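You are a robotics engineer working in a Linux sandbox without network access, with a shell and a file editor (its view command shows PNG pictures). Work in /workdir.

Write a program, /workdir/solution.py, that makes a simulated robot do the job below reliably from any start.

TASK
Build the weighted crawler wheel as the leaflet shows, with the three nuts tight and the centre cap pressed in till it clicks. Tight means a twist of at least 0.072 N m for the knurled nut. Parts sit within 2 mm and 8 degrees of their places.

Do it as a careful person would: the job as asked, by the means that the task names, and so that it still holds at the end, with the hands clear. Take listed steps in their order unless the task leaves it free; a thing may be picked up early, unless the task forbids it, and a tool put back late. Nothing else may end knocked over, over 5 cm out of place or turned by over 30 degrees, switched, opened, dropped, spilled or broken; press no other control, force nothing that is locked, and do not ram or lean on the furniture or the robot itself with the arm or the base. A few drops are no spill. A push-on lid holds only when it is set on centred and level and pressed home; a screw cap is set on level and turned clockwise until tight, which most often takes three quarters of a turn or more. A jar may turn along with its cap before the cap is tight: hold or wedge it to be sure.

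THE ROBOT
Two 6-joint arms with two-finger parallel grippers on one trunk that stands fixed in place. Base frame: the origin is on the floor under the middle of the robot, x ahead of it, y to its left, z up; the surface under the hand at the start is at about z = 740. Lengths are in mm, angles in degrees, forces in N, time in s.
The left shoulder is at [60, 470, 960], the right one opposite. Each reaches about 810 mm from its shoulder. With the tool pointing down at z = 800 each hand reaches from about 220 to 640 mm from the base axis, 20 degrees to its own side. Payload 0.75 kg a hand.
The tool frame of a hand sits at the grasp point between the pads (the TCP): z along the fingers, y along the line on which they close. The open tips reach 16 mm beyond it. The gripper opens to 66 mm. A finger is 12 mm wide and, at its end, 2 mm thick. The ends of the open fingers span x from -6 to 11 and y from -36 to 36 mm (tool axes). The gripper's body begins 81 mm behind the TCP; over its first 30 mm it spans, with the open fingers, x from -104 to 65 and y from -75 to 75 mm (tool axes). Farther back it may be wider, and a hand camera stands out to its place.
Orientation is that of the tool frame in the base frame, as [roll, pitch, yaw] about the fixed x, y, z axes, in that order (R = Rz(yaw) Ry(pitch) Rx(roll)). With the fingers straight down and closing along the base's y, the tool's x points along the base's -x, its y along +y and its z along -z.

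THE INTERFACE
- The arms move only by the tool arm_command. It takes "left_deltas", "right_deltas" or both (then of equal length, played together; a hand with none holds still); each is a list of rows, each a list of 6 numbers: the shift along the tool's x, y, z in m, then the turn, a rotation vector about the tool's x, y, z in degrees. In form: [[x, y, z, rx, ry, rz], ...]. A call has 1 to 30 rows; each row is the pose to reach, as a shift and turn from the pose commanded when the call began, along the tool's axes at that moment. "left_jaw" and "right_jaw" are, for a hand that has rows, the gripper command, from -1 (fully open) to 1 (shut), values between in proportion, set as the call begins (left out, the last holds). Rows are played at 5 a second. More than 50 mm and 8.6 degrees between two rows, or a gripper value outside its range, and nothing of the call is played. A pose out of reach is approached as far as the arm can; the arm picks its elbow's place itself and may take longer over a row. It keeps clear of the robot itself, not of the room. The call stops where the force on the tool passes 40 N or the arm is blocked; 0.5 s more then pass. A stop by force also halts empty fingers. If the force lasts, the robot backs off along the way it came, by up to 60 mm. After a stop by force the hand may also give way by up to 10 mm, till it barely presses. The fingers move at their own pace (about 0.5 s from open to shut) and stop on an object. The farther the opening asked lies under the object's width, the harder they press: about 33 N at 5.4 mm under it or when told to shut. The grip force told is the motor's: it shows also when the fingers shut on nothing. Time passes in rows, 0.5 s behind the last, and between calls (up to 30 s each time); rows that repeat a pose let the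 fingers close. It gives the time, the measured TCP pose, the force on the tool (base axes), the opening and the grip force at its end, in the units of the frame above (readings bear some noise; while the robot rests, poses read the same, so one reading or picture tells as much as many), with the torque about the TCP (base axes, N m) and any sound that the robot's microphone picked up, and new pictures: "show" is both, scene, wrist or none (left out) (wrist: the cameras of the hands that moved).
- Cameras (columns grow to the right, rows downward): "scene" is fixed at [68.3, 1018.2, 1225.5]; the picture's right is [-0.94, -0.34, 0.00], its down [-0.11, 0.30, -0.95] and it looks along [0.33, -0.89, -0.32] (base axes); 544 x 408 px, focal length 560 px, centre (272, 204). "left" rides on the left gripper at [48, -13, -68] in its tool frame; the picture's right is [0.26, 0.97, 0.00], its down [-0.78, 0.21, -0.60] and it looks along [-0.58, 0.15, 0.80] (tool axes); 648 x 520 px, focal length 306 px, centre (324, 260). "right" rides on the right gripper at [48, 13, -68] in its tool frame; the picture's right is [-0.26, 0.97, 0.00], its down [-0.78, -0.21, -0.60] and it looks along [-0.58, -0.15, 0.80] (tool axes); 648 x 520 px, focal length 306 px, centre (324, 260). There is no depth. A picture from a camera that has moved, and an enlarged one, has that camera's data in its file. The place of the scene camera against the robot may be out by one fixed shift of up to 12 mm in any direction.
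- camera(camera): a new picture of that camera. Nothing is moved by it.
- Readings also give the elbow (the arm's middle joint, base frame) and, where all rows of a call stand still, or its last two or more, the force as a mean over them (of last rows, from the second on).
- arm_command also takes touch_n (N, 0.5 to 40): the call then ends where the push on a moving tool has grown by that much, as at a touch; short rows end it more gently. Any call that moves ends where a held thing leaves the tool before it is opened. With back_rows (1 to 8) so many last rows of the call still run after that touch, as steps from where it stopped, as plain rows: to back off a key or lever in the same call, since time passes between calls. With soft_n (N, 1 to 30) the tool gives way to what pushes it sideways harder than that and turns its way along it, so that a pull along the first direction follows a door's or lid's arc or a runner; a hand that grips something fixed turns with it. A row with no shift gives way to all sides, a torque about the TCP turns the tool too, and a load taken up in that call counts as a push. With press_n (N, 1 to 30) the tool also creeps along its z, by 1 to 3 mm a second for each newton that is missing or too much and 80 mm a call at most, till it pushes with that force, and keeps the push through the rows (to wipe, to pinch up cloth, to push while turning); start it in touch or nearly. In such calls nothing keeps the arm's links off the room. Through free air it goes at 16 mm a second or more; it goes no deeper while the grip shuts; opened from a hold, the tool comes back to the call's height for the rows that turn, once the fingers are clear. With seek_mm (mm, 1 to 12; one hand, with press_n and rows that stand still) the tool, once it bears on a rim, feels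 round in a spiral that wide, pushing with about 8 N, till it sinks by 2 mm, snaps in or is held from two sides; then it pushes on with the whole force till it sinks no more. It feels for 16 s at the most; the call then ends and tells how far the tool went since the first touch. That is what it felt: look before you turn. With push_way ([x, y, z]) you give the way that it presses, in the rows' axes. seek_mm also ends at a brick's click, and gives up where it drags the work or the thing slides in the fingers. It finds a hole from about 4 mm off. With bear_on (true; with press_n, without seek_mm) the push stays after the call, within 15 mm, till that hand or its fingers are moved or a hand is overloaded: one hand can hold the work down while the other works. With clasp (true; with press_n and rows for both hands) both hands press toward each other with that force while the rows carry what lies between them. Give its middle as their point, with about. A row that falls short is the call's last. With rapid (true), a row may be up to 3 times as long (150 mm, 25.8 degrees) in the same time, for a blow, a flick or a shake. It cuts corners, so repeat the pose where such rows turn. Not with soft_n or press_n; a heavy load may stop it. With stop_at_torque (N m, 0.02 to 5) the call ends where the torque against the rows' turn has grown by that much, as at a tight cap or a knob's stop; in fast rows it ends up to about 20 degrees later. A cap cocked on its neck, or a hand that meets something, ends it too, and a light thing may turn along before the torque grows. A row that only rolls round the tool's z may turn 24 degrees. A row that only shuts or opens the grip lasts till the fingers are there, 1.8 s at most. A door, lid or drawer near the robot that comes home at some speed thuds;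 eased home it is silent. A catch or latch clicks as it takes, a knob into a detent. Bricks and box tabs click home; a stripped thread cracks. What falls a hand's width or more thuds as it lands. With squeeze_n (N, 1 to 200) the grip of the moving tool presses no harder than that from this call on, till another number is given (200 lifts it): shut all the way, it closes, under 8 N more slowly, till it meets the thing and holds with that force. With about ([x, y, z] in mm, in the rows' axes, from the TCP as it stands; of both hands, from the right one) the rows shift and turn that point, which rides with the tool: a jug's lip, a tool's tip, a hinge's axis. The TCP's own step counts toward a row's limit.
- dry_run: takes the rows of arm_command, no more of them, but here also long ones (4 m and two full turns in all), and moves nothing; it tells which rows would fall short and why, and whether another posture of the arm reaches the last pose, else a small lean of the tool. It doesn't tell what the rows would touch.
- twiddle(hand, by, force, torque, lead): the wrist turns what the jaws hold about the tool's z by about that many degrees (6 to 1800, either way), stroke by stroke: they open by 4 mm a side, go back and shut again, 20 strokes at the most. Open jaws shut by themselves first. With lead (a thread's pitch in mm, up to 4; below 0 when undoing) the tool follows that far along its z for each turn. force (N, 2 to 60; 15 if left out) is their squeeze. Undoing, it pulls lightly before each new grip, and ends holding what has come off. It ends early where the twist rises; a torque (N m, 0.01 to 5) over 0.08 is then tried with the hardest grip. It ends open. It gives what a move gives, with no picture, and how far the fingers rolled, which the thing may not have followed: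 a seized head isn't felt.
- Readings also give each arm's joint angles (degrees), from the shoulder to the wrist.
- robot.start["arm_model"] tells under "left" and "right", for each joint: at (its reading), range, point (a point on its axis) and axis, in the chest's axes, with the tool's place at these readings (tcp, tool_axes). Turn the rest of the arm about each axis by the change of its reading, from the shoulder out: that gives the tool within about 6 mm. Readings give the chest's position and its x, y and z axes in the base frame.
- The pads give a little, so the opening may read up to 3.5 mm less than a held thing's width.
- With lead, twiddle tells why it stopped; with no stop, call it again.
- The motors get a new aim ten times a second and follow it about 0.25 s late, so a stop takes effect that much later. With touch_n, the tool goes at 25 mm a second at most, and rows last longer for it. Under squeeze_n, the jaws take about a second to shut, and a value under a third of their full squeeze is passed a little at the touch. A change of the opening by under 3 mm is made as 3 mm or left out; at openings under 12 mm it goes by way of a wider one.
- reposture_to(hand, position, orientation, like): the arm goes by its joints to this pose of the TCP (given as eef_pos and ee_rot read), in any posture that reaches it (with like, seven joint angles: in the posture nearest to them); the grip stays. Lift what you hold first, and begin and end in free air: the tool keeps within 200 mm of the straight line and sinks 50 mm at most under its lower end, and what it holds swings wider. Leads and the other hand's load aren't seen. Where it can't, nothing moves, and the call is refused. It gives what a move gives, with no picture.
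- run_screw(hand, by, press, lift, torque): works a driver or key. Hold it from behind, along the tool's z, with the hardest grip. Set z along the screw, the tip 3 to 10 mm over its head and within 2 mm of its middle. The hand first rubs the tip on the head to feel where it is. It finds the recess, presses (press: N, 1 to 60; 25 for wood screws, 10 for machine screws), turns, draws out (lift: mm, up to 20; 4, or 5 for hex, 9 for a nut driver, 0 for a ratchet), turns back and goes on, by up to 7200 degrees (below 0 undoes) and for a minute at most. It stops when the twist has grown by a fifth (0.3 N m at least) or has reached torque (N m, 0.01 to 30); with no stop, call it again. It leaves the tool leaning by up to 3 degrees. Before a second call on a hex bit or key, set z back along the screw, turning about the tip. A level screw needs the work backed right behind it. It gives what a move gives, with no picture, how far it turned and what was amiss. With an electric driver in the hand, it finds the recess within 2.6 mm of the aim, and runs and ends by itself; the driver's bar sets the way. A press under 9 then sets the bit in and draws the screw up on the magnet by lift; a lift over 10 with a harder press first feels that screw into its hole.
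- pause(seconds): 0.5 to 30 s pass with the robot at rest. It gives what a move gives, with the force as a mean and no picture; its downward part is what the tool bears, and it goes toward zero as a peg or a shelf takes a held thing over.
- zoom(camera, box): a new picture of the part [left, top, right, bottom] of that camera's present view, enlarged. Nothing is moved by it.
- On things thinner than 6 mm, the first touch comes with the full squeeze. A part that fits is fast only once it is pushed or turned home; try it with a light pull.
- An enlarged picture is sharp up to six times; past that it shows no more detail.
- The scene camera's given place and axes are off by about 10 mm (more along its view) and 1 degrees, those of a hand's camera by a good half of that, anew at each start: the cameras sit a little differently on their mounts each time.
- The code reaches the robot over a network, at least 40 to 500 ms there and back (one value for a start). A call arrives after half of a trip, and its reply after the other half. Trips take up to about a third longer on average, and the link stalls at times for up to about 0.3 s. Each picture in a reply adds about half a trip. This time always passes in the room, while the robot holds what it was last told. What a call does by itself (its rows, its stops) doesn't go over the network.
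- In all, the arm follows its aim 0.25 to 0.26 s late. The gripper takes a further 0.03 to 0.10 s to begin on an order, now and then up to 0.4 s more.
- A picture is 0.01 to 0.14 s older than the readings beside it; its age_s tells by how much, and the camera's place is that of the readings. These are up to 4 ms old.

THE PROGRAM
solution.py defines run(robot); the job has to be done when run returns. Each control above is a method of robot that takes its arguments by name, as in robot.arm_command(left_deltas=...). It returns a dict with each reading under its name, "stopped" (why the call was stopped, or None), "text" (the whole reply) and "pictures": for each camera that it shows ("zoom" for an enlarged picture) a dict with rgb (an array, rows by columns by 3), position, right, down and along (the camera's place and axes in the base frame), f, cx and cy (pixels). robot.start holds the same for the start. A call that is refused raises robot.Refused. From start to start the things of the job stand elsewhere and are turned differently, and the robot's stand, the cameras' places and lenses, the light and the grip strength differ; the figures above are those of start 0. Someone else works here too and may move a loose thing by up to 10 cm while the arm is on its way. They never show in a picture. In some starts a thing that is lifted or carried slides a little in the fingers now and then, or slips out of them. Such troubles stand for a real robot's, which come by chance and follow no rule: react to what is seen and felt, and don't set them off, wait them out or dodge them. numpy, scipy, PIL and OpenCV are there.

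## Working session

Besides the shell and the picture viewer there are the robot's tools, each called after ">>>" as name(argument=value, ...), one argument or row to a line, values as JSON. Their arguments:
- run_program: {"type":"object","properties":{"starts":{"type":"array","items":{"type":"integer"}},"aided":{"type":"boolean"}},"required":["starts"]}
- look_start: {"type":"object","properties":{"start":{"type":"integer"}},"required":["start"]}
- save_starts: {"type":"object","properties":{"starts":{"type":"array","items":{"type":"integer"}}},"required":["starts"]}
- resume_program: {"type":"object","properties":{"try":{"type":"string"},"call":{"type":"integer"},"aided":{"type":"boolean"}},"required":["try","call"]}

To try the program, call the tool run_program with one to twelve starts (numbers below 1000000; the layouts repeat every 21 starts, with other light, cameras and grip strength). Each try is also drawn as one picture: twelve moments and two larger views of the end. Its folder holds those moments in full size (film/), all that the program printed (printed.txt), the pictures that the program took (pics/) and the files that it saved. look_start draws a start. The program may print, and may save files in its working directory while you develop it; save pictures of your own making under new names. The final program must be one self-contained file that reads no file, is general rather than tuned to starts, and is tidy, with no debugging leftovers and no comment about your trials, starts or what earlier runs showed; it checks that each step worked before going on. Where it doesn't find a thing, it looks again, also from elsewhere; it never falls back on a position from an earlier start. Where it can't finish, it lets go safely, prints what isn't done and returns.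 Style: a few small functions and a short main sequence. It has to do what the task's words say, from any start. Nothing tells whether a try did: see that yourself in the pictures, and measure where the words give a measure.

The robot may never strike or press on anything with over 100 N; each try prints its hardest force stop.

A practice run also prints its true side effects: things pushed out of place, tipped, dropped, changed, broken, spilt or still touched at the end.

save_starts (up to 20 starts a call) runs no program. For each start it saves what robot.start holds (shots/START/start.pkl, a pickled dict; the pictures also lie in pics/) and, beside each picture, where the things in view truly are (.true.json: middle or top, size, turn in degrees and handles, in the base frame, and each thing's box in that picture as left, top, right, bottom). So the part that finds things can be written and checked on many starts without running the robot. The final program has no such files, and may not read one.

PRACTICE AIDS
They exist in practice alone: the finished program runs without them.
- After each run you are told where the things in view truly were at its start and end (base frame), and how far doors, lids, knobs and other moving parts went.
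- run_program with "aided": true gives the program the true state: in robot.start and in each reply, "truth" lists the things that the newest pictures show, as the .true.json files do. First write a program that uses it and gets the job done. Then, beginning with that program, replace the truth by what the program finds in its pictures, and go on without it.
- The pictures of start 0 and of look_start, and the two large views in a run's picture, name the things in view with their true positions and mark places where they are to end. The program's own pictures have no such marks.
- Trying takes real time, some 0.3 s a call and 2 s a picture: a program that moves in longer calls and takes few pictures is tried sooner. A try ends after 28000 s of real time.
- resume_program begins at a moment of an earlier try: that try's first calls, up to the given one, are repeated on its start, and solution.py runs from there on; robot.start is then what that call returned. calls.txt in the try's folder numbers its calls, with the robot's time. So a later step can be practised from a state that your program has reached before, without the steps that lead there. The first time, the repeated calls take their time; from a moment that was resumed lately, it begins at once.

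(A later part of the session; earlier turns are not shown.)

View /workdir/v/a.png

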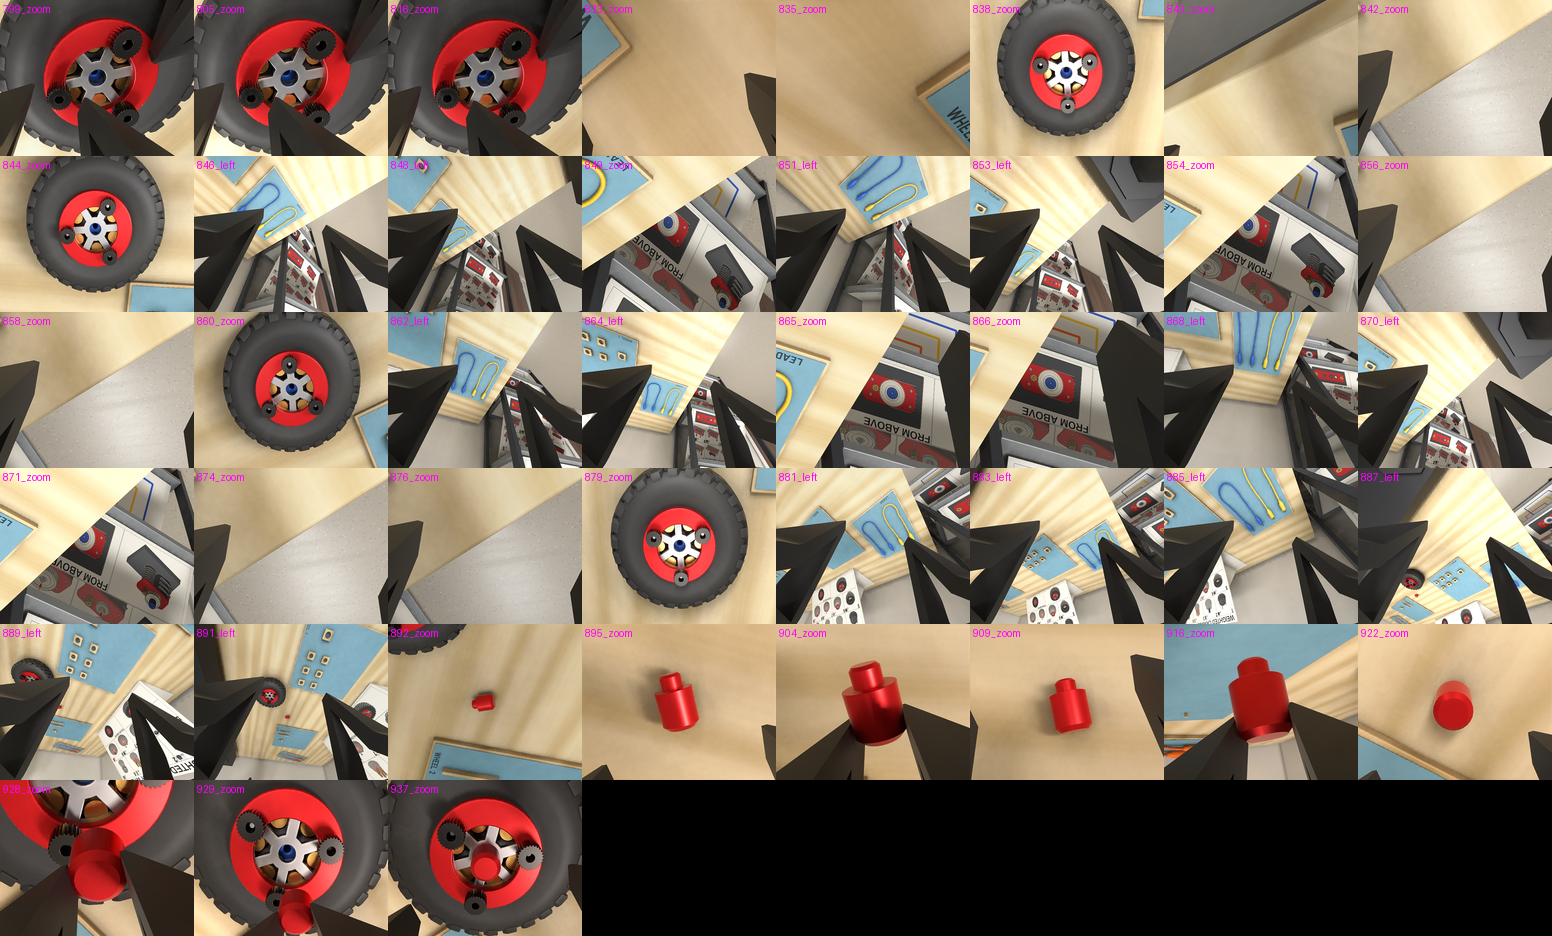

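```bash
cd /workdir && ls && wc -l src/* && cat src/a_core.py src/b_shapes.py
```

```text
__pycache__
an1.py
an2.py
an3.py
an4.py
an5.py
an6.py
an7.py
an8.py
barrelobs.pkl
ctl.pkl
dv.py
dv2.py
e7.py
e8.py
e9.py
ed.py
exp1.py
f0.py
f1.py
f2.py
fin.py
final.py
final_v1.py
fingerfit.pkl
fingerpics.pkl
h_nuts_old.py
kin.py
lib0.py
m1.py
m2.py
m3.py
meas.py
mk.sh
mo.sh
mont.py
nutrows.pkl
o1.py
o2.py
o3.py
o4.py
o5.py
off.py
off2.py
pics
q1.py
q10.py
q11.py
q12.py
q13.py
q14.py
q15.py
q16.py
q17.py
q18.py
q19.py
q2.py
q20.py
q21.py
q22.py
q23.py
q24.py
q25.py
q26.py
q3.py
q4.py
q5.py
q6.py
q7.py
q8.py
q9.py
rf.py
rf2.py
rows.pkl
runs
s0.py
shots
solution.py
src
src_ctx4
src_ctx5
src_ctx7
src_old
src_v1
st1.py
st2.py
start0
surveypics.pkl
t1.py
t2.py
t3.py
t4.py
t5.py
t6.py
tab.py
tones.pkl
v
  276 src/a_core.py
  154 src/b_shapes.py
  151 src/c_vision.py
  249 src/d_cell.py
   69 src/dev.py
   11 src/devdraw.py
  214 src/e_survey.py
  207 src/f_handle.py
  170 src/g_build.py
  148 src/h_nuts.py
   78 src/i_main.py
 1727 total
"""Builds the weighted crawler wheel with two soft arms and their hand cameras.

Lengths are in mm and angles in degrees. A pose is a 4 x 4 matrix; most helpers also take stacks of them.
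"""
from contextlib import suppress
from itertools import product

import cv2
import numpy as np
from numpy.lib.stride_tricks import sliding_window_view
from numpy.linalg import inv, norm
from scipy.optimize import least_squares
from scipy.spatial import ConvexHull
from scipy.spatial.transform import Rotation

TABLE = 740.0
BOARD = 747.0
CRUISE = 803.0
BENCH_MIDDLE = np.array([530, 0, TABLE])
STAND_FRONT, STAND_TOP = 200, 835.0
BACK, LEAFLET_SLOPE = 620, 1.15  # paper beyond x = BACK is the leaflet on its easel


class Trouble(Exception):
    """A step did not work out."""


FAULTS = Trouble, ValueError, IndexError, cv2.error  # a picture that shows nothing of use ends in one of the last three


# ---------------------------------------------------------------- geometry

def shift(v):
    v = np.asarray(v, float)
    T = np.tile(np.eye(4), v.shape[:-1] + (1, 1))
    T[..., :3, 3] = v
    return T


def up(height):
    return shift(np.multiply.outer(height, (0, 0, 1)))


def turn(v):
    """The pose of a rotation vector."""
    v = np.asarray(v, float)
    T = shift(0 * v)
    T[..., :3, :3] = Rotation.from_rotvec(v.reshape(-1, 3), degrees=True).as_matrix().reshape(v.shape + (3,))
    return T


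def rx(angle):
    return turn(np.multiply.outer(angle, (1, 0, 0)))


def ry(angle):
    return turn(np.multiply.outer(angle, (0, 1, 0)))


def rz(angle):
    return turn(np.multiply.outer(angle, (0, 0, 1)))


def rotvec(T):
    return Rotation.from_matrix(T[..., :3, :3]).as_rotvec(degrees=True)


def origin(T):
    return T[..., :3, 3]


def carry(T, points):
    return np.asarray(points, float) @ np.swapaxes(T[..., :3, :3], -1, -2) + origin(T)[..., None, :]


def nudge(step, about):
    """A shift by step[:3] and a turn by step[3:] round the point `about`."""
    return shift(about + step[..., :3]) @ turn(step[..., 3:]) @ shift(-about)


def heading(v):
    return np.degrees(np.arctan2(v[..., 1], v[..., 0]))


def lean(T):
    """The angle between the pose's z axis and the vertical."""
    return np.degrees(np.arccos(np.clip(T[..., 2, 2], -1, 1)))


def polar(radius, angle, z=0.0):
    a = np.radians(angle)
    return np.stack(np.broadcast_arrays(radius * np.cos(a), radius * np.sin(a), z), -1)


def grid(*axes):
    """Every combination of the values, as one array for each axis."""
    return np.array(list(product(*axes)), float).T


# ---------------------------------------------------------------- the arms

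SHOULDER = {'left': np.array([60., 470, 960]), 'right': np.array([60., -470, 960])}
UPPER_ARM, FOREARM, HAND = (59.55, 0, 300), 300, 199.7
LOWEST = np.array([-170, -60, 37, -140, 12, -168])
HIGHEST = np.array([170, 66.5, 160, 140, 120, 168])
STIFFNESS = np.array([250, 265, 250, 140, 150, 20])  # N m a radian


def forward(side, q):
    a = np.moveaxis(q, -1, 0)
    return (shift(SHOULDER[side]) @ rz(a[0]) @ ry(a[1]) @ shift(UPPER_ARM) @ ry(a[2]) @ up(FOREARM)
            @ rz(a[3]) @ ry(a[4]) @ rz(a[5]) @ up(HAND))


def inverse(side, T):
    """The joint angles for a tool pose; out of reach, the elbow comes out straight."""
    wrist = origin(T) - HAND * T[..., :3, 2] - SHOULDER[side]
    out, high, upper = norm(wrist[..., :2], axis=-1), wrist[..., 2], norm(UPPER_ARM)
    far = np.hypot(out, high)
    elbow = np.arctan2(out, high) - np.arccos(np.clip((upper**2 + far**2 - FOREARM**2) / (2 * upper * far), -1, 1))
    fore = np.degrees(np.arctan2(out - upper * np.sin(elbow), high - upper * np.cos(elbow)))
    shoulder = np.degrees(elbow - np.arctan2(UPPER_ARM[0], UPPER_ARM[2]))
    W = ry(-fore) @ rz(-heading(wrist)) @ T
    return np.stack([heading(wrist), shoulder, fore - shoulder, heading(W[..., :2, 2]), lean(W),
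                     heading(W[..., 2, :2] * (-1, 1))], -1)


def slack(q):
    """How far the joints keep from their limits, and the wrist from the robot's body; bad below zero."""
    upper, fore = np.radians(q[..., 1]), np.radians(q[..., 1] + q[..., 2])
    out = UPPER_ARM[0] * np.cos(upper) + UPPER_ARM[2] * np.sin(upper) + FOREARM * np.sin(fore)
    return np.minimum(np.minimum(q - LOWEST, HIGHEST - q).min(-1), (out - 250) / 4)


def sag(q):
    """How far gravity pulls each joint past its command."""
    a = np.radians(np.moveaxis(q, -1, 0))
    sin, cos = np.sin(a), np.cos(a)
    fore_sin, fore_cos = np.sin(a[1] + a[2]), np.cos(a[1] + a[2])
    tool = fore_sin * cos[4] + fore_cos * cos[3] * sin[4]
    return np.stack([0 * tool, .88 * (sin[1] + .2 * cos[1]) + .53 * fore_sin + .21 * tool, .56 * fore_sin,
                     -.41 * fore_sin * sin[3] * sin[4],
                     .37 * (fore_sin * cos[3] * cos[4] + fore_cos * sin[4]), 0 * tool], -1)


def friction(q):
    """How far each joint trails its command when it moves."""
    return (.03, .14, .18, .14, .2, .13) + abs(sag(q)) * (0, .6, .45, 0, .3, 0)


def pointing(side, point, tilt=0.0, sway=0.0, spin=0.0):
    """The tool at a point, pointing down but for a tilt away from the shoulder and a sway sideways."""
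    point = np.asarray(point, float)
    return shift(point) @ rz(heading(point - SHOULDER[side])) @ ry(180 - np.asarray(tilt)) @ rx(sway) @ rz(spin)


def camera_pose(picture):
    T = shift(picture['position'])
    u, _, v = np.linalg.svd(np.array([picture['right'], picture['down'], picture['along']]).T)
    T[:3, :3] = u @ v
    return T


class Arm:
    """One arm: its readings, its last command, and what the cameras have taught about its errors."""

    def __init__(self, robot, side):
        self.robot, self.side = robot, side
        self.error, self.wood = np.zeros(12), np.zeros(3)
        self.note(robot.start)
        self.aim = self.q
        self.told_mount = self.mount = inv(forward(side, self.q)) @ camera_pose(robot.start['pictures'][side])
        self.load, self.parked, self.unsure, self.snapped, self.pair = None, True, True, False, [self]

    def note(self, reply):
        T = shift(reply[self.side + '_eef_pos'])
        T[:3, :3] = Rotation.from_euler('xyz', reply[self.side + '_ee_rot'], degrees=True).as_matrix()
        self.q, self.opening = inverse(self.side, T), reply[self.side + '_opening']
        return reply

    def true(self, q, error=None):
        """Where the tool really is at these joint readings."""
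        error = self.error if error is None else error
        return forward(self.side, q + error[:6] + error[6:] * sag(q))

    def joints(self, T):
        """The joint readings at which the tool really is at T."""
        q = inverse(self.side, T) - self.error[:6]
        return q - self.error[6:] * sag(q)

    @property
    def pose(self):
        return self.true(self.q)

    def call(self, control, aim, **options):
        """Move by one of the robot's controls. A stop sets the commands of both arms to about where they are."""
        try:
            reply = control(**options)
        except self.robot.Refused as refusal:
            raise Trouble(f'a move of the {self.side} arm was refused ({refusal})') from refusal
        self.aim, self.snapped = aim, self.snapped or 'snap' in reply['text']
        for arm in self.pair:
            arm.note(reply)
            if reply['stopped']:
                arm.aim, arm.unsure = arm.q - sag(arm.q) / 2, True
        return reply

    def posture(self, q):
        """Go by the joints to q, which also makes the command known again."""
        T = forward(self.side, q - sag(q))
        angles = Rotation.from_matrix(T[:3, :3]).as_euler('xyz', degrees=True)
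        self.unsure = bool(self.call(self.robot.reposture_to, q - sag(q), hand=self.side, position=origin(T).tolist(),
                                     orientation=angles.tolist())['stopped'])

    def play(self, aims, opening=None, **options):
        """Send joint commands as rows; gives the last reply."""
        if opening is not None:
            options[self.side + '_jaw'] = float(np.clip(1 - opening / 33, -1, 1))
        for first in range(0, len(aims), 30):
            batch = np.array(aims[first:first + 30])
            steps = inv(forward(self.side, self.aim)) @ forward(self.side, batch)
            options[self.side + '_deltas'] = np.c_[origin(steps) / 1000, rotvec(steps)].tolist()
            reply = self.call(self.robot.arm_command, batch[-1], **options)
            if reply['stopped'] and 'torque' not in reply['stopped'] or 'out of reach' in reply['text']:
                self.unsure = True
                raise Trouble(f"the {self.side} arm was stopped ({reply['stopped'] or 'out of reach'})")
        return reply

    def between(self, a, b):
        """Rows from one joint command to another, none of them too long."""
        step = inv(forward(self.side, a)) @ forward(self.side, b)
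        if norm(origin(step)) < 46 and norm(rotvec(step)) < 7.5:
            return [b]
        return self.between(a, (a + b) / 2) + self.between((a + b) / 2, b)

    def follow(self, way, rest=True, **options):
        """Run through joint readings, leading each joint by its sag and friction; `rest` drops the lead at the end."""
        way = np.vstack([self.q, way])
        aims = list(way[1:] - sag(way[1:]) + friction(way[1:]) * np.clip(np.diff(way, axis=0) / .03, -1, 1))
        aims = [self.aim] + aims + [aims[-1]] * 2 + [way[-1] - sag(way[-1])] * rest
        return self.play([row for a, b in zip(aims, aims[1:]) for row in self.between(a, b)], **options)

    def line(self, *poses, speed=12.0, **options):
        """Go straight from one true pose to the next, by `speed` mm a row."""
        way = [self.pose]
        for T in poses:
            here = way[-1]
            step = np.r_[origin(T) - origin(here), rotvec(T @ inv(here))]
            count = 1 + int(max(norm(step[:3]) / speed, norm(step[3:]) / 6))
            way += list(nudge(np.linspace(0, step, count + 1)[1:], origin(here)) @ here)
        return self.follow(self.joints(np.array(way[1:])), **options)

    def jaws(self, opening, rows=3, **options):
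        return self.play([self.aim] * rows, opening, **options)

    def bear(self, force, wait=0, **options):
        """After `wait` rows, push straight down with the fingertips, each joint bending by its share of the load."""
        tips = forward(self.side, self.q + np.vstack([np.zeros(6), .01 * np.eye(6)])) @ shift(TIP)
        torque = force * np.degrees(tips[0, 2, 3] - tips[1:, 2, 3]) / 10
        aim = self.q - sag(self.q) + np.degrees(torque / STIFFNESS) + friction(self.q) * np.clip(torque / .3, -1, 1)
        return self.play([self.aim] * wait + [*np.linspace(self.aim, aim, 4 + int(force / 2))[1:], aim], **options)

    def roll(self, to):
        """Turn the last joint alone."""
        angles = np.linspace(0, to - self.aim[5], 2 + int(abs(to - self.aim[5]) / 23.5))[1:]
        rows = {self.side + '_deltas': [[0, 0, 0, 0, 0, angle] for angle in angles]}
        self.call(self.robot.arm_command, np.r_[self.aim[:5], to], **rows)

    def wind(self, by, step, **options):
        """Turn about the middle of the pads, which waist and wrist keep in place; tells whether it was stopped."""
        def moved(aims):
            return origin((forward(self.side, aims) - forward(self.side, self.aim)) @ shift(TIP))[:, :2]

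        aims = self.aim + np.outer(np.arange(step, by, step), np.eye(6)[5])
        aims[:, (0, 4)] -= moved(aims) @ inv(moved(self.aim + np.eye(6)[[0, 4]]))
        return bool(self.play(aims, **options)['stopped'])


# ---------------------------------------------------------------- the shapes of the parts and the hand

def arc(radius, z, centre=(0, 0, 0), start=0, stop=360):
    """Points on a level arc and their tangents."""
    count = int(4 + (10 + 2.2 * radius) * (stop - start) / 360)
    a = start + (stop - start) * (np.arange(count) + .5) / count
    return np.c_[polar(radius, a, z) + centre, polar(1, a + 90)]


def segment(a, b, count=None):
    a, b = np.array(a, float), np.array(b, float)
    count = count or int(3 + norm(b - a) / 1.8)
    return np.c_[np.linspace(a, b, count + 2)[1:-1], np.tile((b - a) / norm(b - a), (count, 1))]


def hexagon(flats, z):
    return [segment(polar(flats / 3**.5, a, z), polar(flats / 3**.5, a + 60, z)) for a in range(0, 360, 60)]


def tube(radius, bottom, top, bore=0.0, at=(0, 0, 0)):
    return np.array([at[0], at[1], bore, radius, bottom, top])


def behind_tube(points, eye, solid, margin):
    """Which points a tube, grown by the margin, hides from the eye."""
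    bore, radius, bottom, top = solid[2:] + margin * np.array([-1, 1, -1, 1])
    ray, off = eye - points, points[:, :2] - solid[:2]
    ends = np.sort(np.clip((np.array([[bottom], [top]]) - points[:, 2]) / (ray[:, 2] + 1e-9), 0, 1), 0)
    nearest = np.clip(-(off * ray[:, :2]).sum(1) / (ray[:, :2]**2).sum(1), *ends)
    away = [norm(off + t[:, None] * ray[:, :2], axis=1) for t in (nearest, *ends)]
    return (ends[1] > ends[0]) & (away[0] < radius) & (np.maximum(away[1], away[2]) > bore)


class Shape:
    """Edges to look for, tubes whose outlines count as edges too, and cores that only hide things."""

    def __init__(self, edges, tubes=(), cores=()):
        self.fixed, self.tubes, self.cores = np.vstack(edges), list(tubes), list(tubes) + list(cores)
        self.radius = norm(self.fixed[:, :2], axis=1).max()
        self.height = self.fixed[:, 2].max()
        self.middle = np.array([0, 0, self.height / 2])
        self.pieces = [np.vstack([arc(r, z, (x, y, 0))[::3, :3] for z in ends]) for x, y, _, r, *ends in self.cores]
        self.skin = np.vstack(self.pieces or [0])

    def hides(self, points, eye, margin):
        hidden = np.zeros(len(points), bool)
        for solid in self.cores:
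            hidden |= behind_tube(points, eye, solid, margin)
        return hidden

    def edges(self, eye):
        """The points and tangents that an eye, given in the shape's own frame, can see."""
        found = [self.fixed]
        for x, y, _, radius, bottom, top in self.tubes:
            toward = eye[:2] - (x, y)
            half = np.degrees(np.arccos(min(1, radius / norm(toward))))
            found += [segment(polar(radius, a, bottom) + (x, y, 0), polar(radius, a, top) + (x, y, 0))
                      for a in heading(toward) + np.array([half, -half]) if half > 35]
        found = np.vstack(found)
        return found[~self.hides(found[:, :3], eye, -.06)]


STUDS = polar(23, np.arange(0, 360, 120))
BORES = polar(17.5, np.arange(30, 390, 60))
DECK, FACE_TOP, RING_TOP, STUD_TIP = 25.8, 39.8, 45.6, 51.0
STUD_TUBES = [t for s in STUDS for t in (tube(1.8, DECK, 42, at=s), tube(2, 43, 49, at=s))]
STUD_TIPS = [arc(1.1, STUD_TIP, s) for s in STUDS]

BARREL = Shape([arc(27.27, DECK), *hexagon(12.85, DECK), *[arc(6, DECK, b) for b in BORES], *STUD_TIPS],
               STUD_TUBES, [tube(27.27, 0, DECK)])
HUB = Shape([*hexagon(12, .4), *hexagon(12, 25.4), *hexagon(11.5, 0), *hexagon(11.5, 25.8),
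             arc(2.15, 0), arc(2.15, 25.8),
             *[segment(polar(6.93, a, 0), polar(6.93, a, 25.8), 10) for a in range(0, 360, 60)]],
            [], [tube(6.05, .4, 25.4), tube(5.8, 0, 25.8)])
SLUG = Shape([arc(5.5, .8), arc(5.5, 30.2), arc(4.7, 31), arc(4.7, 0)], [tube(5.5, .8, 30.2)], [tube(4.7, 0, 31)])
WINDOWS = [edge for a in range(0, 360, 60) for edge in (
    arc(19, 14, start=a + 9, stop=a + 51), segment(polar(9, a + 19.5, 14), polar(19, a + 9, 14)),
    segment(polar(9, a + 40.5, 14), polar(19, a + 51, 14)))]
FACE = Shape([arc(27.3, 14), arc(27.3, 0), arc(4.9, 14), *[arc(2.5, 14, s) for s in STUDS], *WINDOWS],
             [tube(27.3, 0, 14)])
TYRE = Shape([arc(28.4, 38), arc(28.4, 1.5), arc(60.8, 32.7), arc(60.2, 4.6)], [],
             [tube(60.2, 4.6, 32.7, 28.7), tube(50, 1.5, 38, 28.4)])
RING = Shape([*[arc(r, z) for r in (30.9, 18.7) for z in (0, 5.8)], *[arc(2.55, 5.8, s) for s in STUDS]],
             [tube(30.9, 0, 5.8, 18.7)])
NUT = Shape([arc(5.9, 2), arc(5.9, 11), arc(5.3, 0), arc(3, 0), arc(2.2, 11)], [tube(6.5, 2, 11)], [tube(5.3, 0, 2)])
CAP = Shape([arc(7.9, 6), arc(7.9, 20), arc(5.95, 22), arc(4.45, .9), arc(3.5, 0), arc(4.45, 6)],
            [tube(7.9, 6, 20), tube(4.45, .9, 6)], [tube(5.95, 20, 22), tube(3.5, 0, .9)])


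def crown(shape, T):
    """The upper edges of a shape at the pose T."""
    top = shape.fixed[shape.fixed[:, 2] > shape.height - 5.5]
    return np.c_[carry(T, top[:, :3]), top[:, 3:] @ T[:3, :3].T]


FACED = Shape([crown(FACE, up(DECK)), *STUD_TIPS], STUD_TUBES)
RINGED = Shape([crown(RING, up(FACE_TOP)), FACED.fixed], STUD_TUBES)

TIP = np.array([3.75, 0, 16.2])
FINGER = np.array([[(8.66, 0, 16.2), (8.66, 1.87, 16.2), (-1.16, 1.87, 16.2), (-1.16, 0, 16.2)],
                   [(15.8, 3.55, -20), (15.8, 17.95, -20), (-14.23, 17.95, -20), (-14.23, 3.55, -20)],
                   [(21, 4, -37), (21, 28, -37), (-21, 28, -37), (-21, 4, -37)],
                   [(20, 4, -52), (20, 33, -52), (-25, 33, -52), (-25, 4, -52)],
                   [(8, 4, -81), (8, 33, -81), (-25, 33, -81), (-25, 4, -81)]])
FINGER_FACES = [ConvexHull(FINGER[k:k + 2].reshape(-1, 3)).equations for k in range(4)]


def behind_fingers(points, eye, opening, margin):
    """Which points the fingers hide from the eye; all in the tool's frame."""
    hidden = np.zeros(len(points), bool)
    for sign, faces in product((1, -1), FINGER_FACES):
        a, b = ((p * (1, sign, 1) - (0, opening / 2, 0)) @ faces[:, :3].T + faces[:, 3] - margin for p in (points, eye))
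        t = a / (a - b + 1e-9)
        enter, leave = np.where(a > 0, np.where(b > 0, 2, t), 0).max(1), np.where((a <= 0) & (b > 0), t, 1).min(1)
        hidden |= enter < leave
    return hidden


def off_fingers(points, opening):
    """About how far the nearest of some points, in the tool's frame, keeps from the fingers."""
    points = np.where((0, 1, 0), abs(points) - opening / 2, points)
    return np.min([(points @ faces[:, :3].T + faces[:, 3]).max(-1) for faces in FINGER_FACES], (0, -1))


def finger_outline(opening, eye):
    """The edges of the two fingertips that stand out against the background."""
    edges = []
    for sign in (1, -1):
        tip, root = (FINGER[:2] + (0, opening / 2, 0)) * (1, sign, 1)
        edges.append(segment(tip[1], root[1]))
        if sign * eye[1] < opening / 2 - 3:
            edges += [segment(tip[0], tip[3]), segment(tip[3], root[3])]
    return Shape(edges)


def block(xs, ys, zs):
    return grid(xs, ys, zs).T


FINGER_SKIN = np.array([[np.interp(-z, -FINGER[:, 0, 2], FINGER[:, k, axis]) for axis in range(3)]
                        for z in (16.2, 13, 9, 4, -2, -10, -20, -37, -52, -81) for k in range(4)]).reshape(-1, 4, 3)
FINGER_SKIN = np.concatenate([FINGER_SKIN, (FINGER_SKIN[:, :2] + FINGER_SKIN[:, :1:-1]) / 2], 1).reshape(-1, 3)
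BODY_SKIN = np.vstack([block((-32, 3, 38), np.linspace(-78, 78, 9), (-81, -115)),
                       block((38, 52, 65), (-28, -14, 0, 14, 28), (-61, -85)),
                       block((-55, -72, -89, -106), (-34, -17, 0, 17, 34), (-103, -130)),
                       block((-35, 0, 35), (-35, 0, 35), (-150, -200))])


def hand_skin(opening):
    """Points all over the hand, in the tool's frame."""
    finger = FINGER_SKIN + (0, opening / 2, 0)
    return np.vstack([finger, finger * (1, -1, 1), BODY_SKIN])
```

```bash
cd /workdir && cat src/c_vision.py src/d_cell.py
```

```text
# ---------------------------------------------------------------- measuring in pictures

FREE = np.array([20., 20, 20, 30, 30, 30])
RESTING = np.array([20., 20, 6, 30, 30, 30])
UPRIGHT = np.array([20., 20, 2, .7, .7, 30])


class View:
    """What a hand camera sees, or would see, at some joint readings."""

    def __init__(self, arm, q, rgb=None, f=306, cx=324, cy=260):
        self.rgb, self.f, self.centre = rgb, f, np.array([cx, cy]) - .5
        self.arm, self.q, self.opening, self.tool = arm, q, arm.opening, arm.true(q)
        self.camera = self.tool @ arm.mount
        self.load = arm.load and (arm.load.shape, arm.load.grip)

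    def project(self, points):
        local = carry(inv(self.camera), points)
        return local[..., :2] / np.maximum(local[..., 2:], 1e-3) * self.f + self.centre

    def plane(self, corner, pitch):
        """The homography to the picture from a level grid with its first point at the corner."""
        lens = np.c_[self.f * np.eye(3, 2), (*self.centre, 1)]
        return lens @ (inv(self.camera) @ shift(corner))[:3, (0, 1, 3)] * (pitch, pitch, 1)

    def hides(self, points, margin=.6):
        """Which points lie outside the picture, behind a finger or behind what the fingers hold."""
        hidden = (abs(self.project(points) - (323.5, 259.5)) > (320, 256)).any(1)
        points, eye = carry(inv(self.tool), points), origin(self.arm.mount)
        if self.opening is not None:
            hidden |= behind_fingers(points, eye, self.opening, margin)
        if self.load:
            shape, grip = self.load
            hidden |= shape.hides(carry(inv(grip), points), carry(inv(grip), [eye])[0], margin)
        return hidden

    def outline(self, shape, T):
        """The visible edge points of a shape: in space, in the picture, and their normals there."""
        edges = shape.edges(origin(inv(T) @ self.camera))
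        points = carry(T, edges[:, :3])
        seen = ~self.hides(points)
        points, at = points[seen], self.project(points[seen])
        along = self.project(points + .01 * edges[seen, 3:] @ T[:3, :3].T) - at
        return points, at, along[:, ::-1] * (1, -1) / (norm(along, axis=1, keepdims=True) + 1e-12)

    def nearest_edges(self, at, normal, span):
        """The offset along each normal to the best edge nearby, and how clear that edge is (0 to 1)."""
        steps = np.arange(-span - 1.5, span + 1.6, .5)
        spots = at[:, None] + steps[:, None] * normal[:, None]
        along = normal[:, None, ::-1] * (1, -1)
        image = self.rgb.astype(np.float32)
        profile = np.mean([cv2.remap(image, np.float32(spots + k * along), None, cv2.INTER_LINEAR,
                                     borderMode=cv2.BORDER_REPLICATE) for k in np.linspace(-2.4, 2.4, 5)], 0)
        profile = cv2.GaussianBlur(profile, (7, 1), 1.4)
        slope = norm(profile[:, 2:] - profile[:, :-2], axis=2)
        peak = (slope[:, 1:-1] >= slope[:, :-2]) & (slope[:, 1:-1] > slope[:, 2:])
        contrast = peak * slope[:, 1:-1] / (profile[:, 2:-2].mean(2) + 25)
        best = np.argmax(np.sqrt(contrast) * np.exp(-.5 * (steps[2:-2] / span)**2), 1)
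        rows = np.arange(len(at))
        a, b, c = (slope[rows, best + k] for k in range(3))
        offset = steps[best + 2] + np.clip(.25 * (a - c) / np.minimum(a - 2 * b + c, -1e-6), -.5, .5)
        return offset, np.clip((contrast[rows, best] - .02) / .05, 0, 1)


def refine(sights, T, doubt=FREE, spans=(10, 7, 5, 3, 2, 2), prior=None):
    """Fit the pose T to the edges in the (view, shape) pairs; `doubt` is how far it may be from the prior.

    Gives the pose and the share of the edge points that found a clear edge."""
    prior, middle = T if prior is None else prior, sights[0][1].middle[None]
    for span in spans:
        centre, slopes, offsets, weights = carry(T, middle)[0], [], [], []
        for view, shape in sights:
            points, at, normal = view.outline(shape, T)
            if len(points) < 8:
                return T, 0.0
            offset, weight = view.nearest_edges(at, normal, span)
            nudged = carry(nudge(.01 * np.eye(6), centre), points)
            slopes.append(((view.project(nudged) - at) * normal).sum(2).T / .01)
            offsets.append(offset)
            weights.append(weight)
        J, offset, weight = np.vstack(slopes), np.concatenate(offsets), np.concatenate(weights)
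        gone = np.r_[centre - carry(prior, middle)[0], rotvec(T @ inv(prior))]
        step, scale = np.zeros(6), max(.6, span / 4)
        for _ in range(5):
            w = weight / (1 + ((J @ step - offset) / scale)**2) * 30 / (len(offset) * scale**2)
            step = np.linalg.solve(J.T * w @ J + np.diag(doubt**-2.), J.T * w @ offset - gone / doubt**2)
        T = nudge(step, centre) @ T
    return T, float(np.mean(weight * np.exp(-.5 * ((J @ step - offset) / 1.2)**2)))


def candidates(view, shape, poses, reach):
    """Slide each pose on the level by up to `reach` mm to where its edges match the picture best; best first."""
    centre = carry(poses[0], shape.fixed[:, :3]).mean(0)
    per_mm = view.f / norm(centre - origin(view.camera))
    size = np.hypot(shape.radius, shape.height / 2) + 3
    fine = min(per_mm * 1.5, 12 / size**.55)
    half, wide = int(1.3 * size * fine) + 4, int((1.3 * size + reach) * fine) + 4
    plane = view.plane(centre - (wide / fine, wide / fine, 0), 1 / fine)
    image = cv2.GaussianBlur(np.log(view.rgb.astype(np.float32) + 20), (0, 0), max(.5, .5 * per_mm / fine))
    image = cv2.warpPerspective(image, plane, (2 * wide + 1,) * 2, flags=cv2.INTER_LINEAR | cv2.WARP_INVERSE_MAP,
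                                borderMode=cv2.BORDER_REPLICATE)
    gx, gy = cv2.Sobel(image, -1, 1, 0) / 8, cv2.Sobel(image, -1, 0, 1) / 8
    field = np.dstack([(gx * gx - gy * gy).sum(2), 2 * (gx * gy).sum(2)])
    field = cv2.GaussianBlur(field / ((gx * gx + gy * gy).sum(2)[..., None] + .05**2), (0, 0), .7)
    found = []
    for T in poses:
        _, at, normal = view.outline(shape, T)
        if len(at) >= 8:
            spots, ahead = cv2.perspectiveTransform(np.array([at, at + normal[:, ::-1] * (1, -1)]), inv(plane))
            u, v = np.clip(np.round(spots).astype(int) + half - wide, 0, 2 * half).T
            template = np.zeros((2 * half + 1, 2 * half + 1, 2), np.float32)
            np.add.at(template, (v, u), polar(-1, 2 * heading(ahead - spots))[:, :2] / (len(u) + 10))
            _, score, _, where = cv2.minMaxLoc(cv2.matchTemplate(field, template, cv2.TM_CCORR))
            found.append((score, shift((*np.add(where, half - wide) / fine, 0)) @ T))
    return [T for _, T in sorted(found, key=lambda pair: -pair[0])] or [poses[0]]


def snap(arm, point=None, width=None):
    """A picture from the hand; with a point, enlarged so that it spans about `width` mm there."""
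    if point is None:
        picture = arm.robot.camera(camera=arm.side)['pictures'][arm.side]
    else:
        local = carry(inv(arm.pose @ arm.mount), [point])[0]
        half = np.array([324, 260]) * np.clip(306 * width / local[2] / 520, 1 / 5, 1)
        at = np.clip(local[:2] / local[2] * 306 + (324, 260), half, (648, 520) - half)
        picture = arm.robot.zoom(camera=arm.side, box=np.r_[at - half, at + half].tolist())['pictures']['zoom']
    q = inverse(arm.side, camera_pose(picture) @ inv(arm.told_mount))
    return View(arm, q, *(picture[key] for key in ('rgb', 'f', 'cx', 'cy')))


def locate(view, shape, poses, reach, doubt=FREE):
    """The best fit of a shape near the given poses, and its score."""
    fits = [refine([(view, shape)], T, doubt) for T in candidates(view, shape, poses, reach)[:4]]
    return max(fits, key=lambda fit: fit[1])


def find_mount(arm):
    """Learn where the camera really sits on the hand, from the fingers at three openings."""
    views, fits = {}, []
    for opening in (15, 40, 66):
        arm.jaws(opening)
        views[arm.opening] = view = snap(arm, origin(arm.pose @ up(5)), 110)
        view.camera, view.opening = arm.told_mount, None
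    for start in grid((-5, 5), (-5, 5), (-6, 6)).T:
        sights = [(view, finger_outline(opening, origin(arm.told_mount) - start)) for opening, view in views.items()]
        fits.append(refine(sights, shift(start), np.array([9, 9, 9, .4, .4, .4]), (45, 30, 20, 12, 6, 3, 2), np.eye(4)))
    fingers, score = max(fits, key=lambda fit: fit[1])
    arm.mount = inv(fingers) @ arm.told_mount
    return score


# ---------------------------------------------------------------- the kinds of parts and the bench

ALL_ROUND = np.arange(0, 360, 15)


class Kind:
    """A kind of part: how it looks, how it may be held, and where it goes on the barrel.

    `area` bounds the patch of its colour in a picture of the bench. `width` is what the fingers span and `hold` the
    place on the part that they aim at. `repeat` is the turn after which it looks the same (0 if round). It meets the
    wheel at the height `entry`, is led in by `depth` and ends at `rest`. `shows` is the wheel's look from then on."""

    def __init__(self, name, shape, colour, area, width, hold, yaws=ALL_ROUND, repeat=0, reversible=False, slant=0,
                 places=((0, 0, 0),), entry=0.0, depth=0, rest=0.0, shows=None):
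        self.name, self.shape, self.colour, self.area, self.width = name, shape, colour, area, width
        self.repeat, self.reversible, self.small = repeat, reversible, bool(shape.radius < 10)
        self.places, self.shows = np.array(places, float), shows
        self.entry, self.depth, self.rest = entry, depth, rest
        yaw, pitch, bite = grid(yaws, range(-180, 180, 5) if self.small else range(-50, 51, 5), (1.5, 3, 4.5))
        aims = np.where(abs(pitch[:, None]) > 100, shape.middle, (0, *hold))
        self.grips = rz(yaw) @ shift(aims) @ ry(180 - pitch) @ up(bite) @ shift(-TIP)
        self.direct = abs(pitch) <= slant
        skin = hand_skin(width)
        stands = (carry(self.grips, skin)[..., 2] > np.where(skin[:, 2] < -45, 7, .5)).all(1)
        self.costs = (100 * ~self.direct + 150 * ~stands + 250 * (abs(pitch) > 135) + .2 * abs(pitch) - 8 * bite
                      + 30 * (yaw % 60 > 0) * (repeat == 60))

    def turned_over(self, T):
        return T @ up(self.shape.height) @ rx(180)


BARRELS = Kind('barrel', BARREL, 'dark', (1700, 6500), 54.5, (0, 17), repeat=120, slant=50)
HUBS = Kind('hex hub', HUB, 'blue', (80, 800), 12.5, (0, 23), yaws=range(0, 360, 30), repeat=60, reversible=True,
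            entry=DECK, depth=7, rest=4)
SLUGS = Kind('brass slug', SLUG, 'brass', (60, 900), 11, (0, 27), reversible=True, places=BORES,
             entry=DECK, depth=10, rest=3.5)
FACES = Kind('spoked face', FACE, 'grey', (1200, 4500), 54.6, (0, 9.5), repeat=120,
             entry=STUD_TIP, depth=25, rest=DECK, shows=FACED)
TYRES = Kind('tyre', TYRE, 'dark', (6500, 28000), 32, (44.4, 31), entry=38, depth=21, rest=1)
RINGS = Kind('bead ring', RING, 'red', (1100, 4500), 12.2, (24.8, 5.3), repeat=120, reversible=True,
             yaws=np.add.outer((0, 120, 240), (-60, -45, -30, -15, 0)).ravel(),
             entry=STUD_TIP, depth=8, rest=FACE_TOP, shows=RINGED)
NUTS = Kind('knurled nut', NUT, 'steel', (90, 600), 13, (0, 7.5), places=STUDS, entry=STUD_TIP, rest=49.6)
CAPS = Kind('centre cap', CAP, 'red', (110, 800), 15.8, (0, 20), entry=FACE_TOP, rest=FACE_TOP - 6)
BY_SIZE = TYRES, RINGS, FACES, CAPS, HUBS, SLUGS, NUTS

CORNER, PITCH, CELLS = np.array([150, -660]), 2, (350, 660)


def cells(points):
    """The squares of the bench's map under these points."""
    return np.clip(np.round((points[..., :2] - CORNER) / PITCH), 0, np.subtract(CELLS, 1)).astype(np.int32)


def lookup(layer, points):
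    return layer[tuple(np.moveaxis(cells(points), -1, 0))]


def grown(layer, margin):
    size = 2 * int(margin / PITCH) + 1
    return cv2.dilate(layer, cv2.getStructuringElement(cv2.MORPH_ELLIPSE, (size, size)))


def footprint(points):
    """The squares of the map within the outline of the points."""
    return cv2.fillConvexPoly(np.zeros(CELLS, np.uint8), cv2.convexHull(cells(points)[:, ::-1].copy()), 1)


class Part:
    """A part where it was last seen; while it is held, `grip` is its pose in the tool's frame."""

    def __init__(self, kind, pose):
        self.kind, self.shape, self.pose, self.grip, self.score = kind, kind.shape, pose, None, 0.0

    @property
    def middle(self):
        return origin(self.pose @ shift(self.shape.middle))


class Cell:
    """All that is known: the arms, the bench's heights, the loose parts and the wheel as far as it is built."""

    def __init__(self, robot):
        self.arms = [Arm(robot, side) for side in SHOULDER]
        for arm in self.arms:
            arm.pair = self.arms
        self.ground = np.full(CELLS, TABLE, np.float32)
        self.ground[:(STAND_FRONT - CORNER[0]) // PITCH] = STAND_TOP
        self.barrel, self.loose, self.fitted = None, [], []
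        self.sightings, self.places, self.setbacks, self.missed = [], [], 0, BENCH_MIDDLE

    def things(self, without=None):
        """The shapes and poses of the loose parts, the barrel and all that is on it."""
        things = [(part.shape, part.pose) for part in self.loose if part is not without]
        if self.barrel not in (None, without):
            things += [(BARREL, self.barrel.pose)] + [(kind.shape, self.barrel.pose @ T) for kind, T in self.fitted]
        return things

    def guide(self, shape=None):
        """A shape in the barrel's frame, or else the wheel as it shows now, hidden where the fitted parts hide it."""
        nuts = [crown(NUT, T) for kind, T in self.fitted if kind is NUTS and not shape]
        shape = shape or [BARREL, *(kind.shows for kind, _ in self.fitted if kind.shows)][-1]
        cores = [core + np.r_[origin(T)[:2], 0, 0, T[2, 3], T[2, 3]]
                 for kind, T in self.fitted for core in kind.shape.cores]
        return Shape([shape.fixed, *nuts], shape.tubes, shape.cores + cores)

    def has_twin(self, part):
        """Tells whether a like part is already known to be in this part's place."""
        return any(shape is part.shape and norm(origin(T @ shift(shape.middle)) - part.middle) < 2 * shape.radius + 6
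                   for shape, T in self.things(without=part))

    def lose(self, part):
        """Forget a part that is no longer where it was."""
        self.loose, self.missed = [other for other in self.loose if other is not part], part.middle

    def relief(self, without=None):
        """The heights of the bench with everything on it."""
        heights = self.ground.copy()
        for shape, T in self.things(without):
            for points in shape.pieces:
                heights = np.maximum(heights, footprint(carry(T, points)) * np.float32(carry(T, points)[:, 2].max()))
        return heights


# ---------------------------------------------------------------- moving about and learning the arms' errors

def headroom(cell, arm, T):
    """How far the hand at T, with what it holds, is above the cruising height and the leaflet."""
    points = hand_skin(arm.opening)
    if arm.load:
        points = np.vstack([points, carry(arm.load.grip, arm.load.shape.skin)])
    points = carry(T, points)
    return (points[..., 2] - np.maximum(CRUISE, lookup(cell.ground, points) + 20)).min(-1)


def raised(cell, arm, T):
    return up(np.maximum(0, -headroom(cell, arm, T))) @ T


def rise(cell, arm, **options):
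    if headroom(cell, arm, arm.pose) < -6:
        arm.line(raised(cell, arm, arm.pose), speed=15, **options)


def swing(cell, arm, T, **options):
    """Go over to T, or above it, at the cruising height or higher."""
    rise(cell, arm)
    if arm.unsure:
        arm.posture(np.clip(arm.q, LOWEST, HIGHEST))
    goal = arm.joints(raised(cell, arm, T))
    count = 1 + int((abs(goal - arm.q) / (4, 4, 6, 7, 7, 7)).max())
    way = arm.joints(raised(cell, arm, arm.true(np.linspace(arm.q, goal, count + 1)[1:])))
    arm.follow(np.clip(way, LOWEST - 3, HIGHEST + 2), **options)


def stance(arm, bearing, reach, tilt=0, z=950):
    """A pose in front of the shoulder; the bearing counts toward the middle of the bench."""
    shoulder = SHOULDER[arm.side]
    return pointing(arm.side, shoulder * (1, 1, 0) + polar(reach, -np.sign(shoulder[1]) * bearing, z), tilt)


def park(cell, arm):
    if not arm.parked:
        swing(cell, arm, stance(arm, 14, 290))
    arm.parked = True


def travel(cell, arm, T, **options):
    """Swing over to T once the other arm is out of the way."""
    park(cell, cell.arms[arm is cell.arms[0]])
    arm.parked = False
    swing(cell, arm, T, **options)


def descend(arm, T):
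    """Go down the last bit to T, and again if the readings show too much of a miss."""
    lead = np.zeros(3)
    for heights in ((8, 3, 0), (5, 5, 2, 0), (5, 5, 2, 0), (5, 5, 2, 0)):
        arm.line(*up(np.array(heights)) @ shift(lead) @ T)
        miss = origin(arm.pose @ shift(TIP)) - origin(T @ shift(TIP))
        dbg('      descend', miss)
        if norm(miss) < 1.7:
            return
        lead -= np.clip(miss, -3, 3) / 2


def viewpoints(cell, arm, point, distances, count):
    """Reachable poses that point the hand at a point, as unlike each other as may be."""
    tilt, sway, spin, distance = grid(range(-10, 50, 10), (-25, -12, 0, 12, 25), range(-120, 121, 30), distances)
    poses = pointing(arm.side, point, tilt, sway, spin) @ up(-distance)
    slant = lean(poses @ ry(160))
    poses = poses[(slack(arm.joints(poses)) > 1) & (headroom(cell, arm, poses) > 0) & (slant < 42)]
    if not len(poses):
        return []
    spread = arm.joints(poses) * (3, 3, 1.5, 1, 1, .4)
    chosen = [np.argmin(norm(spread - spread.mean(0), axis=1))]
    while len(chosen) < count:
        chosen.append(np.argmax(norm(spread[:, None] - spread[chosen], axis=2).min(1)))
    return [poses[k] for k in chosen[:1] + sorted(chosen[1:], key=lambda k: spread[k, 5])]


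def calibrate(cell):
    """Fit both arms' joint errors, and each place of the barrel, to all sightings of the barrel."""
    doubt = np.tile([2.] * 6 + [.7] * 6, 2)

    def misfit(x):
        out = [x[:24] / doubt]
        for arm, error in zip(cell.arms, x[:24].reshape(2, 12)):
            mine = [s[1:] for s in cell.sightings if s[0] == arm.side]
            if mine:
                place, q, seen = map(np.array, zip(*mine))
                at = x[24:].reshape(-1, 3)[place]
                deck = shift(at * (1, 1, 0)) @ up(TABLE + DECK) @ rz(at[:, 2])
                expected = inv(arm.true(q, error) @ arm.mount) @ deck
                off, far = origin(expected) - origin(seen), norm(origin(seen), axis=1, keepdims=True)
                off -= .6 * origin(seen) * (off * origin(seen)).sum(1, keepdims=True) / far**2
                twist = (rotvec(inv(expected) @ seen) + 60) % 120 - 60
                out += [(off / (.002 * far)).ravel(), (twist / (.001 * far)).ravel()]
        return np.concatenate(out)

    x = least_squares(misfit, np.r_[cell.arms[0].error, cell.arms[1].error, np.ravel(cell.places)], loss='soft_l1',
                      f_scale=2, max_nfev=40).x
    cell.arms[0].error, cell.arms[1].error, cell.places = x[:12], x[12:24], list(x[24:].reshape(-1, 3))
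    cell.barrel.pose = shift((*x[-3:-1], TABLE)) @ rz(x[-1])
    dbg('   rms', misfit(x)[24:].std(), cell.places[-1])


def study_barrel(cell, arm, distances, count):
    """Look at the barrel from several sides and learn the arm's errors from that."""
    good, deck = 0, origin(cell.barrel.pose @ up(DECK))
    for T in viewpoints(cell, arm, deck, distances, count):
        travel(cell, arm, shift(origin(cell.barrel.pose @ up(DECK)) - deck) @ T, opening=66)
        first = not any(s[0] == arm.side for s in cell.sightings)
        for width, reach, turns in ((95, 25, [0]), (190, 60, range(0, 120, 8)), (300, 110, range(0, 120, 8)))[first:]:
            view = snap(arm, origin(cell.barrel.pose @ up(DECK)), width)
            seen, score = locate(view, cell.guide(), cell.barrel.pose @ rz(np.array(turns)), reach)
            dbg('barrel', arm.side, width, score, origin(seen), lean(seen))
            if score > .5:
                place = np.r_[origin(seen)[:2], heading(seen[:, 0])]
                if not cell.places or not first and norm(place - cell.places[-1]) > 20:
                    cell.places.append(place)
                cell.sightings.append((arm.side, len(cell.places) - 1, view.q, inv(view.camera) @ seen @ up(DECK)))
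                calibrate(cell)
                good += 1
                break
    if good < 3:
        raise Trouble(f'the {arm.side} camera does not see the barrel well')
```

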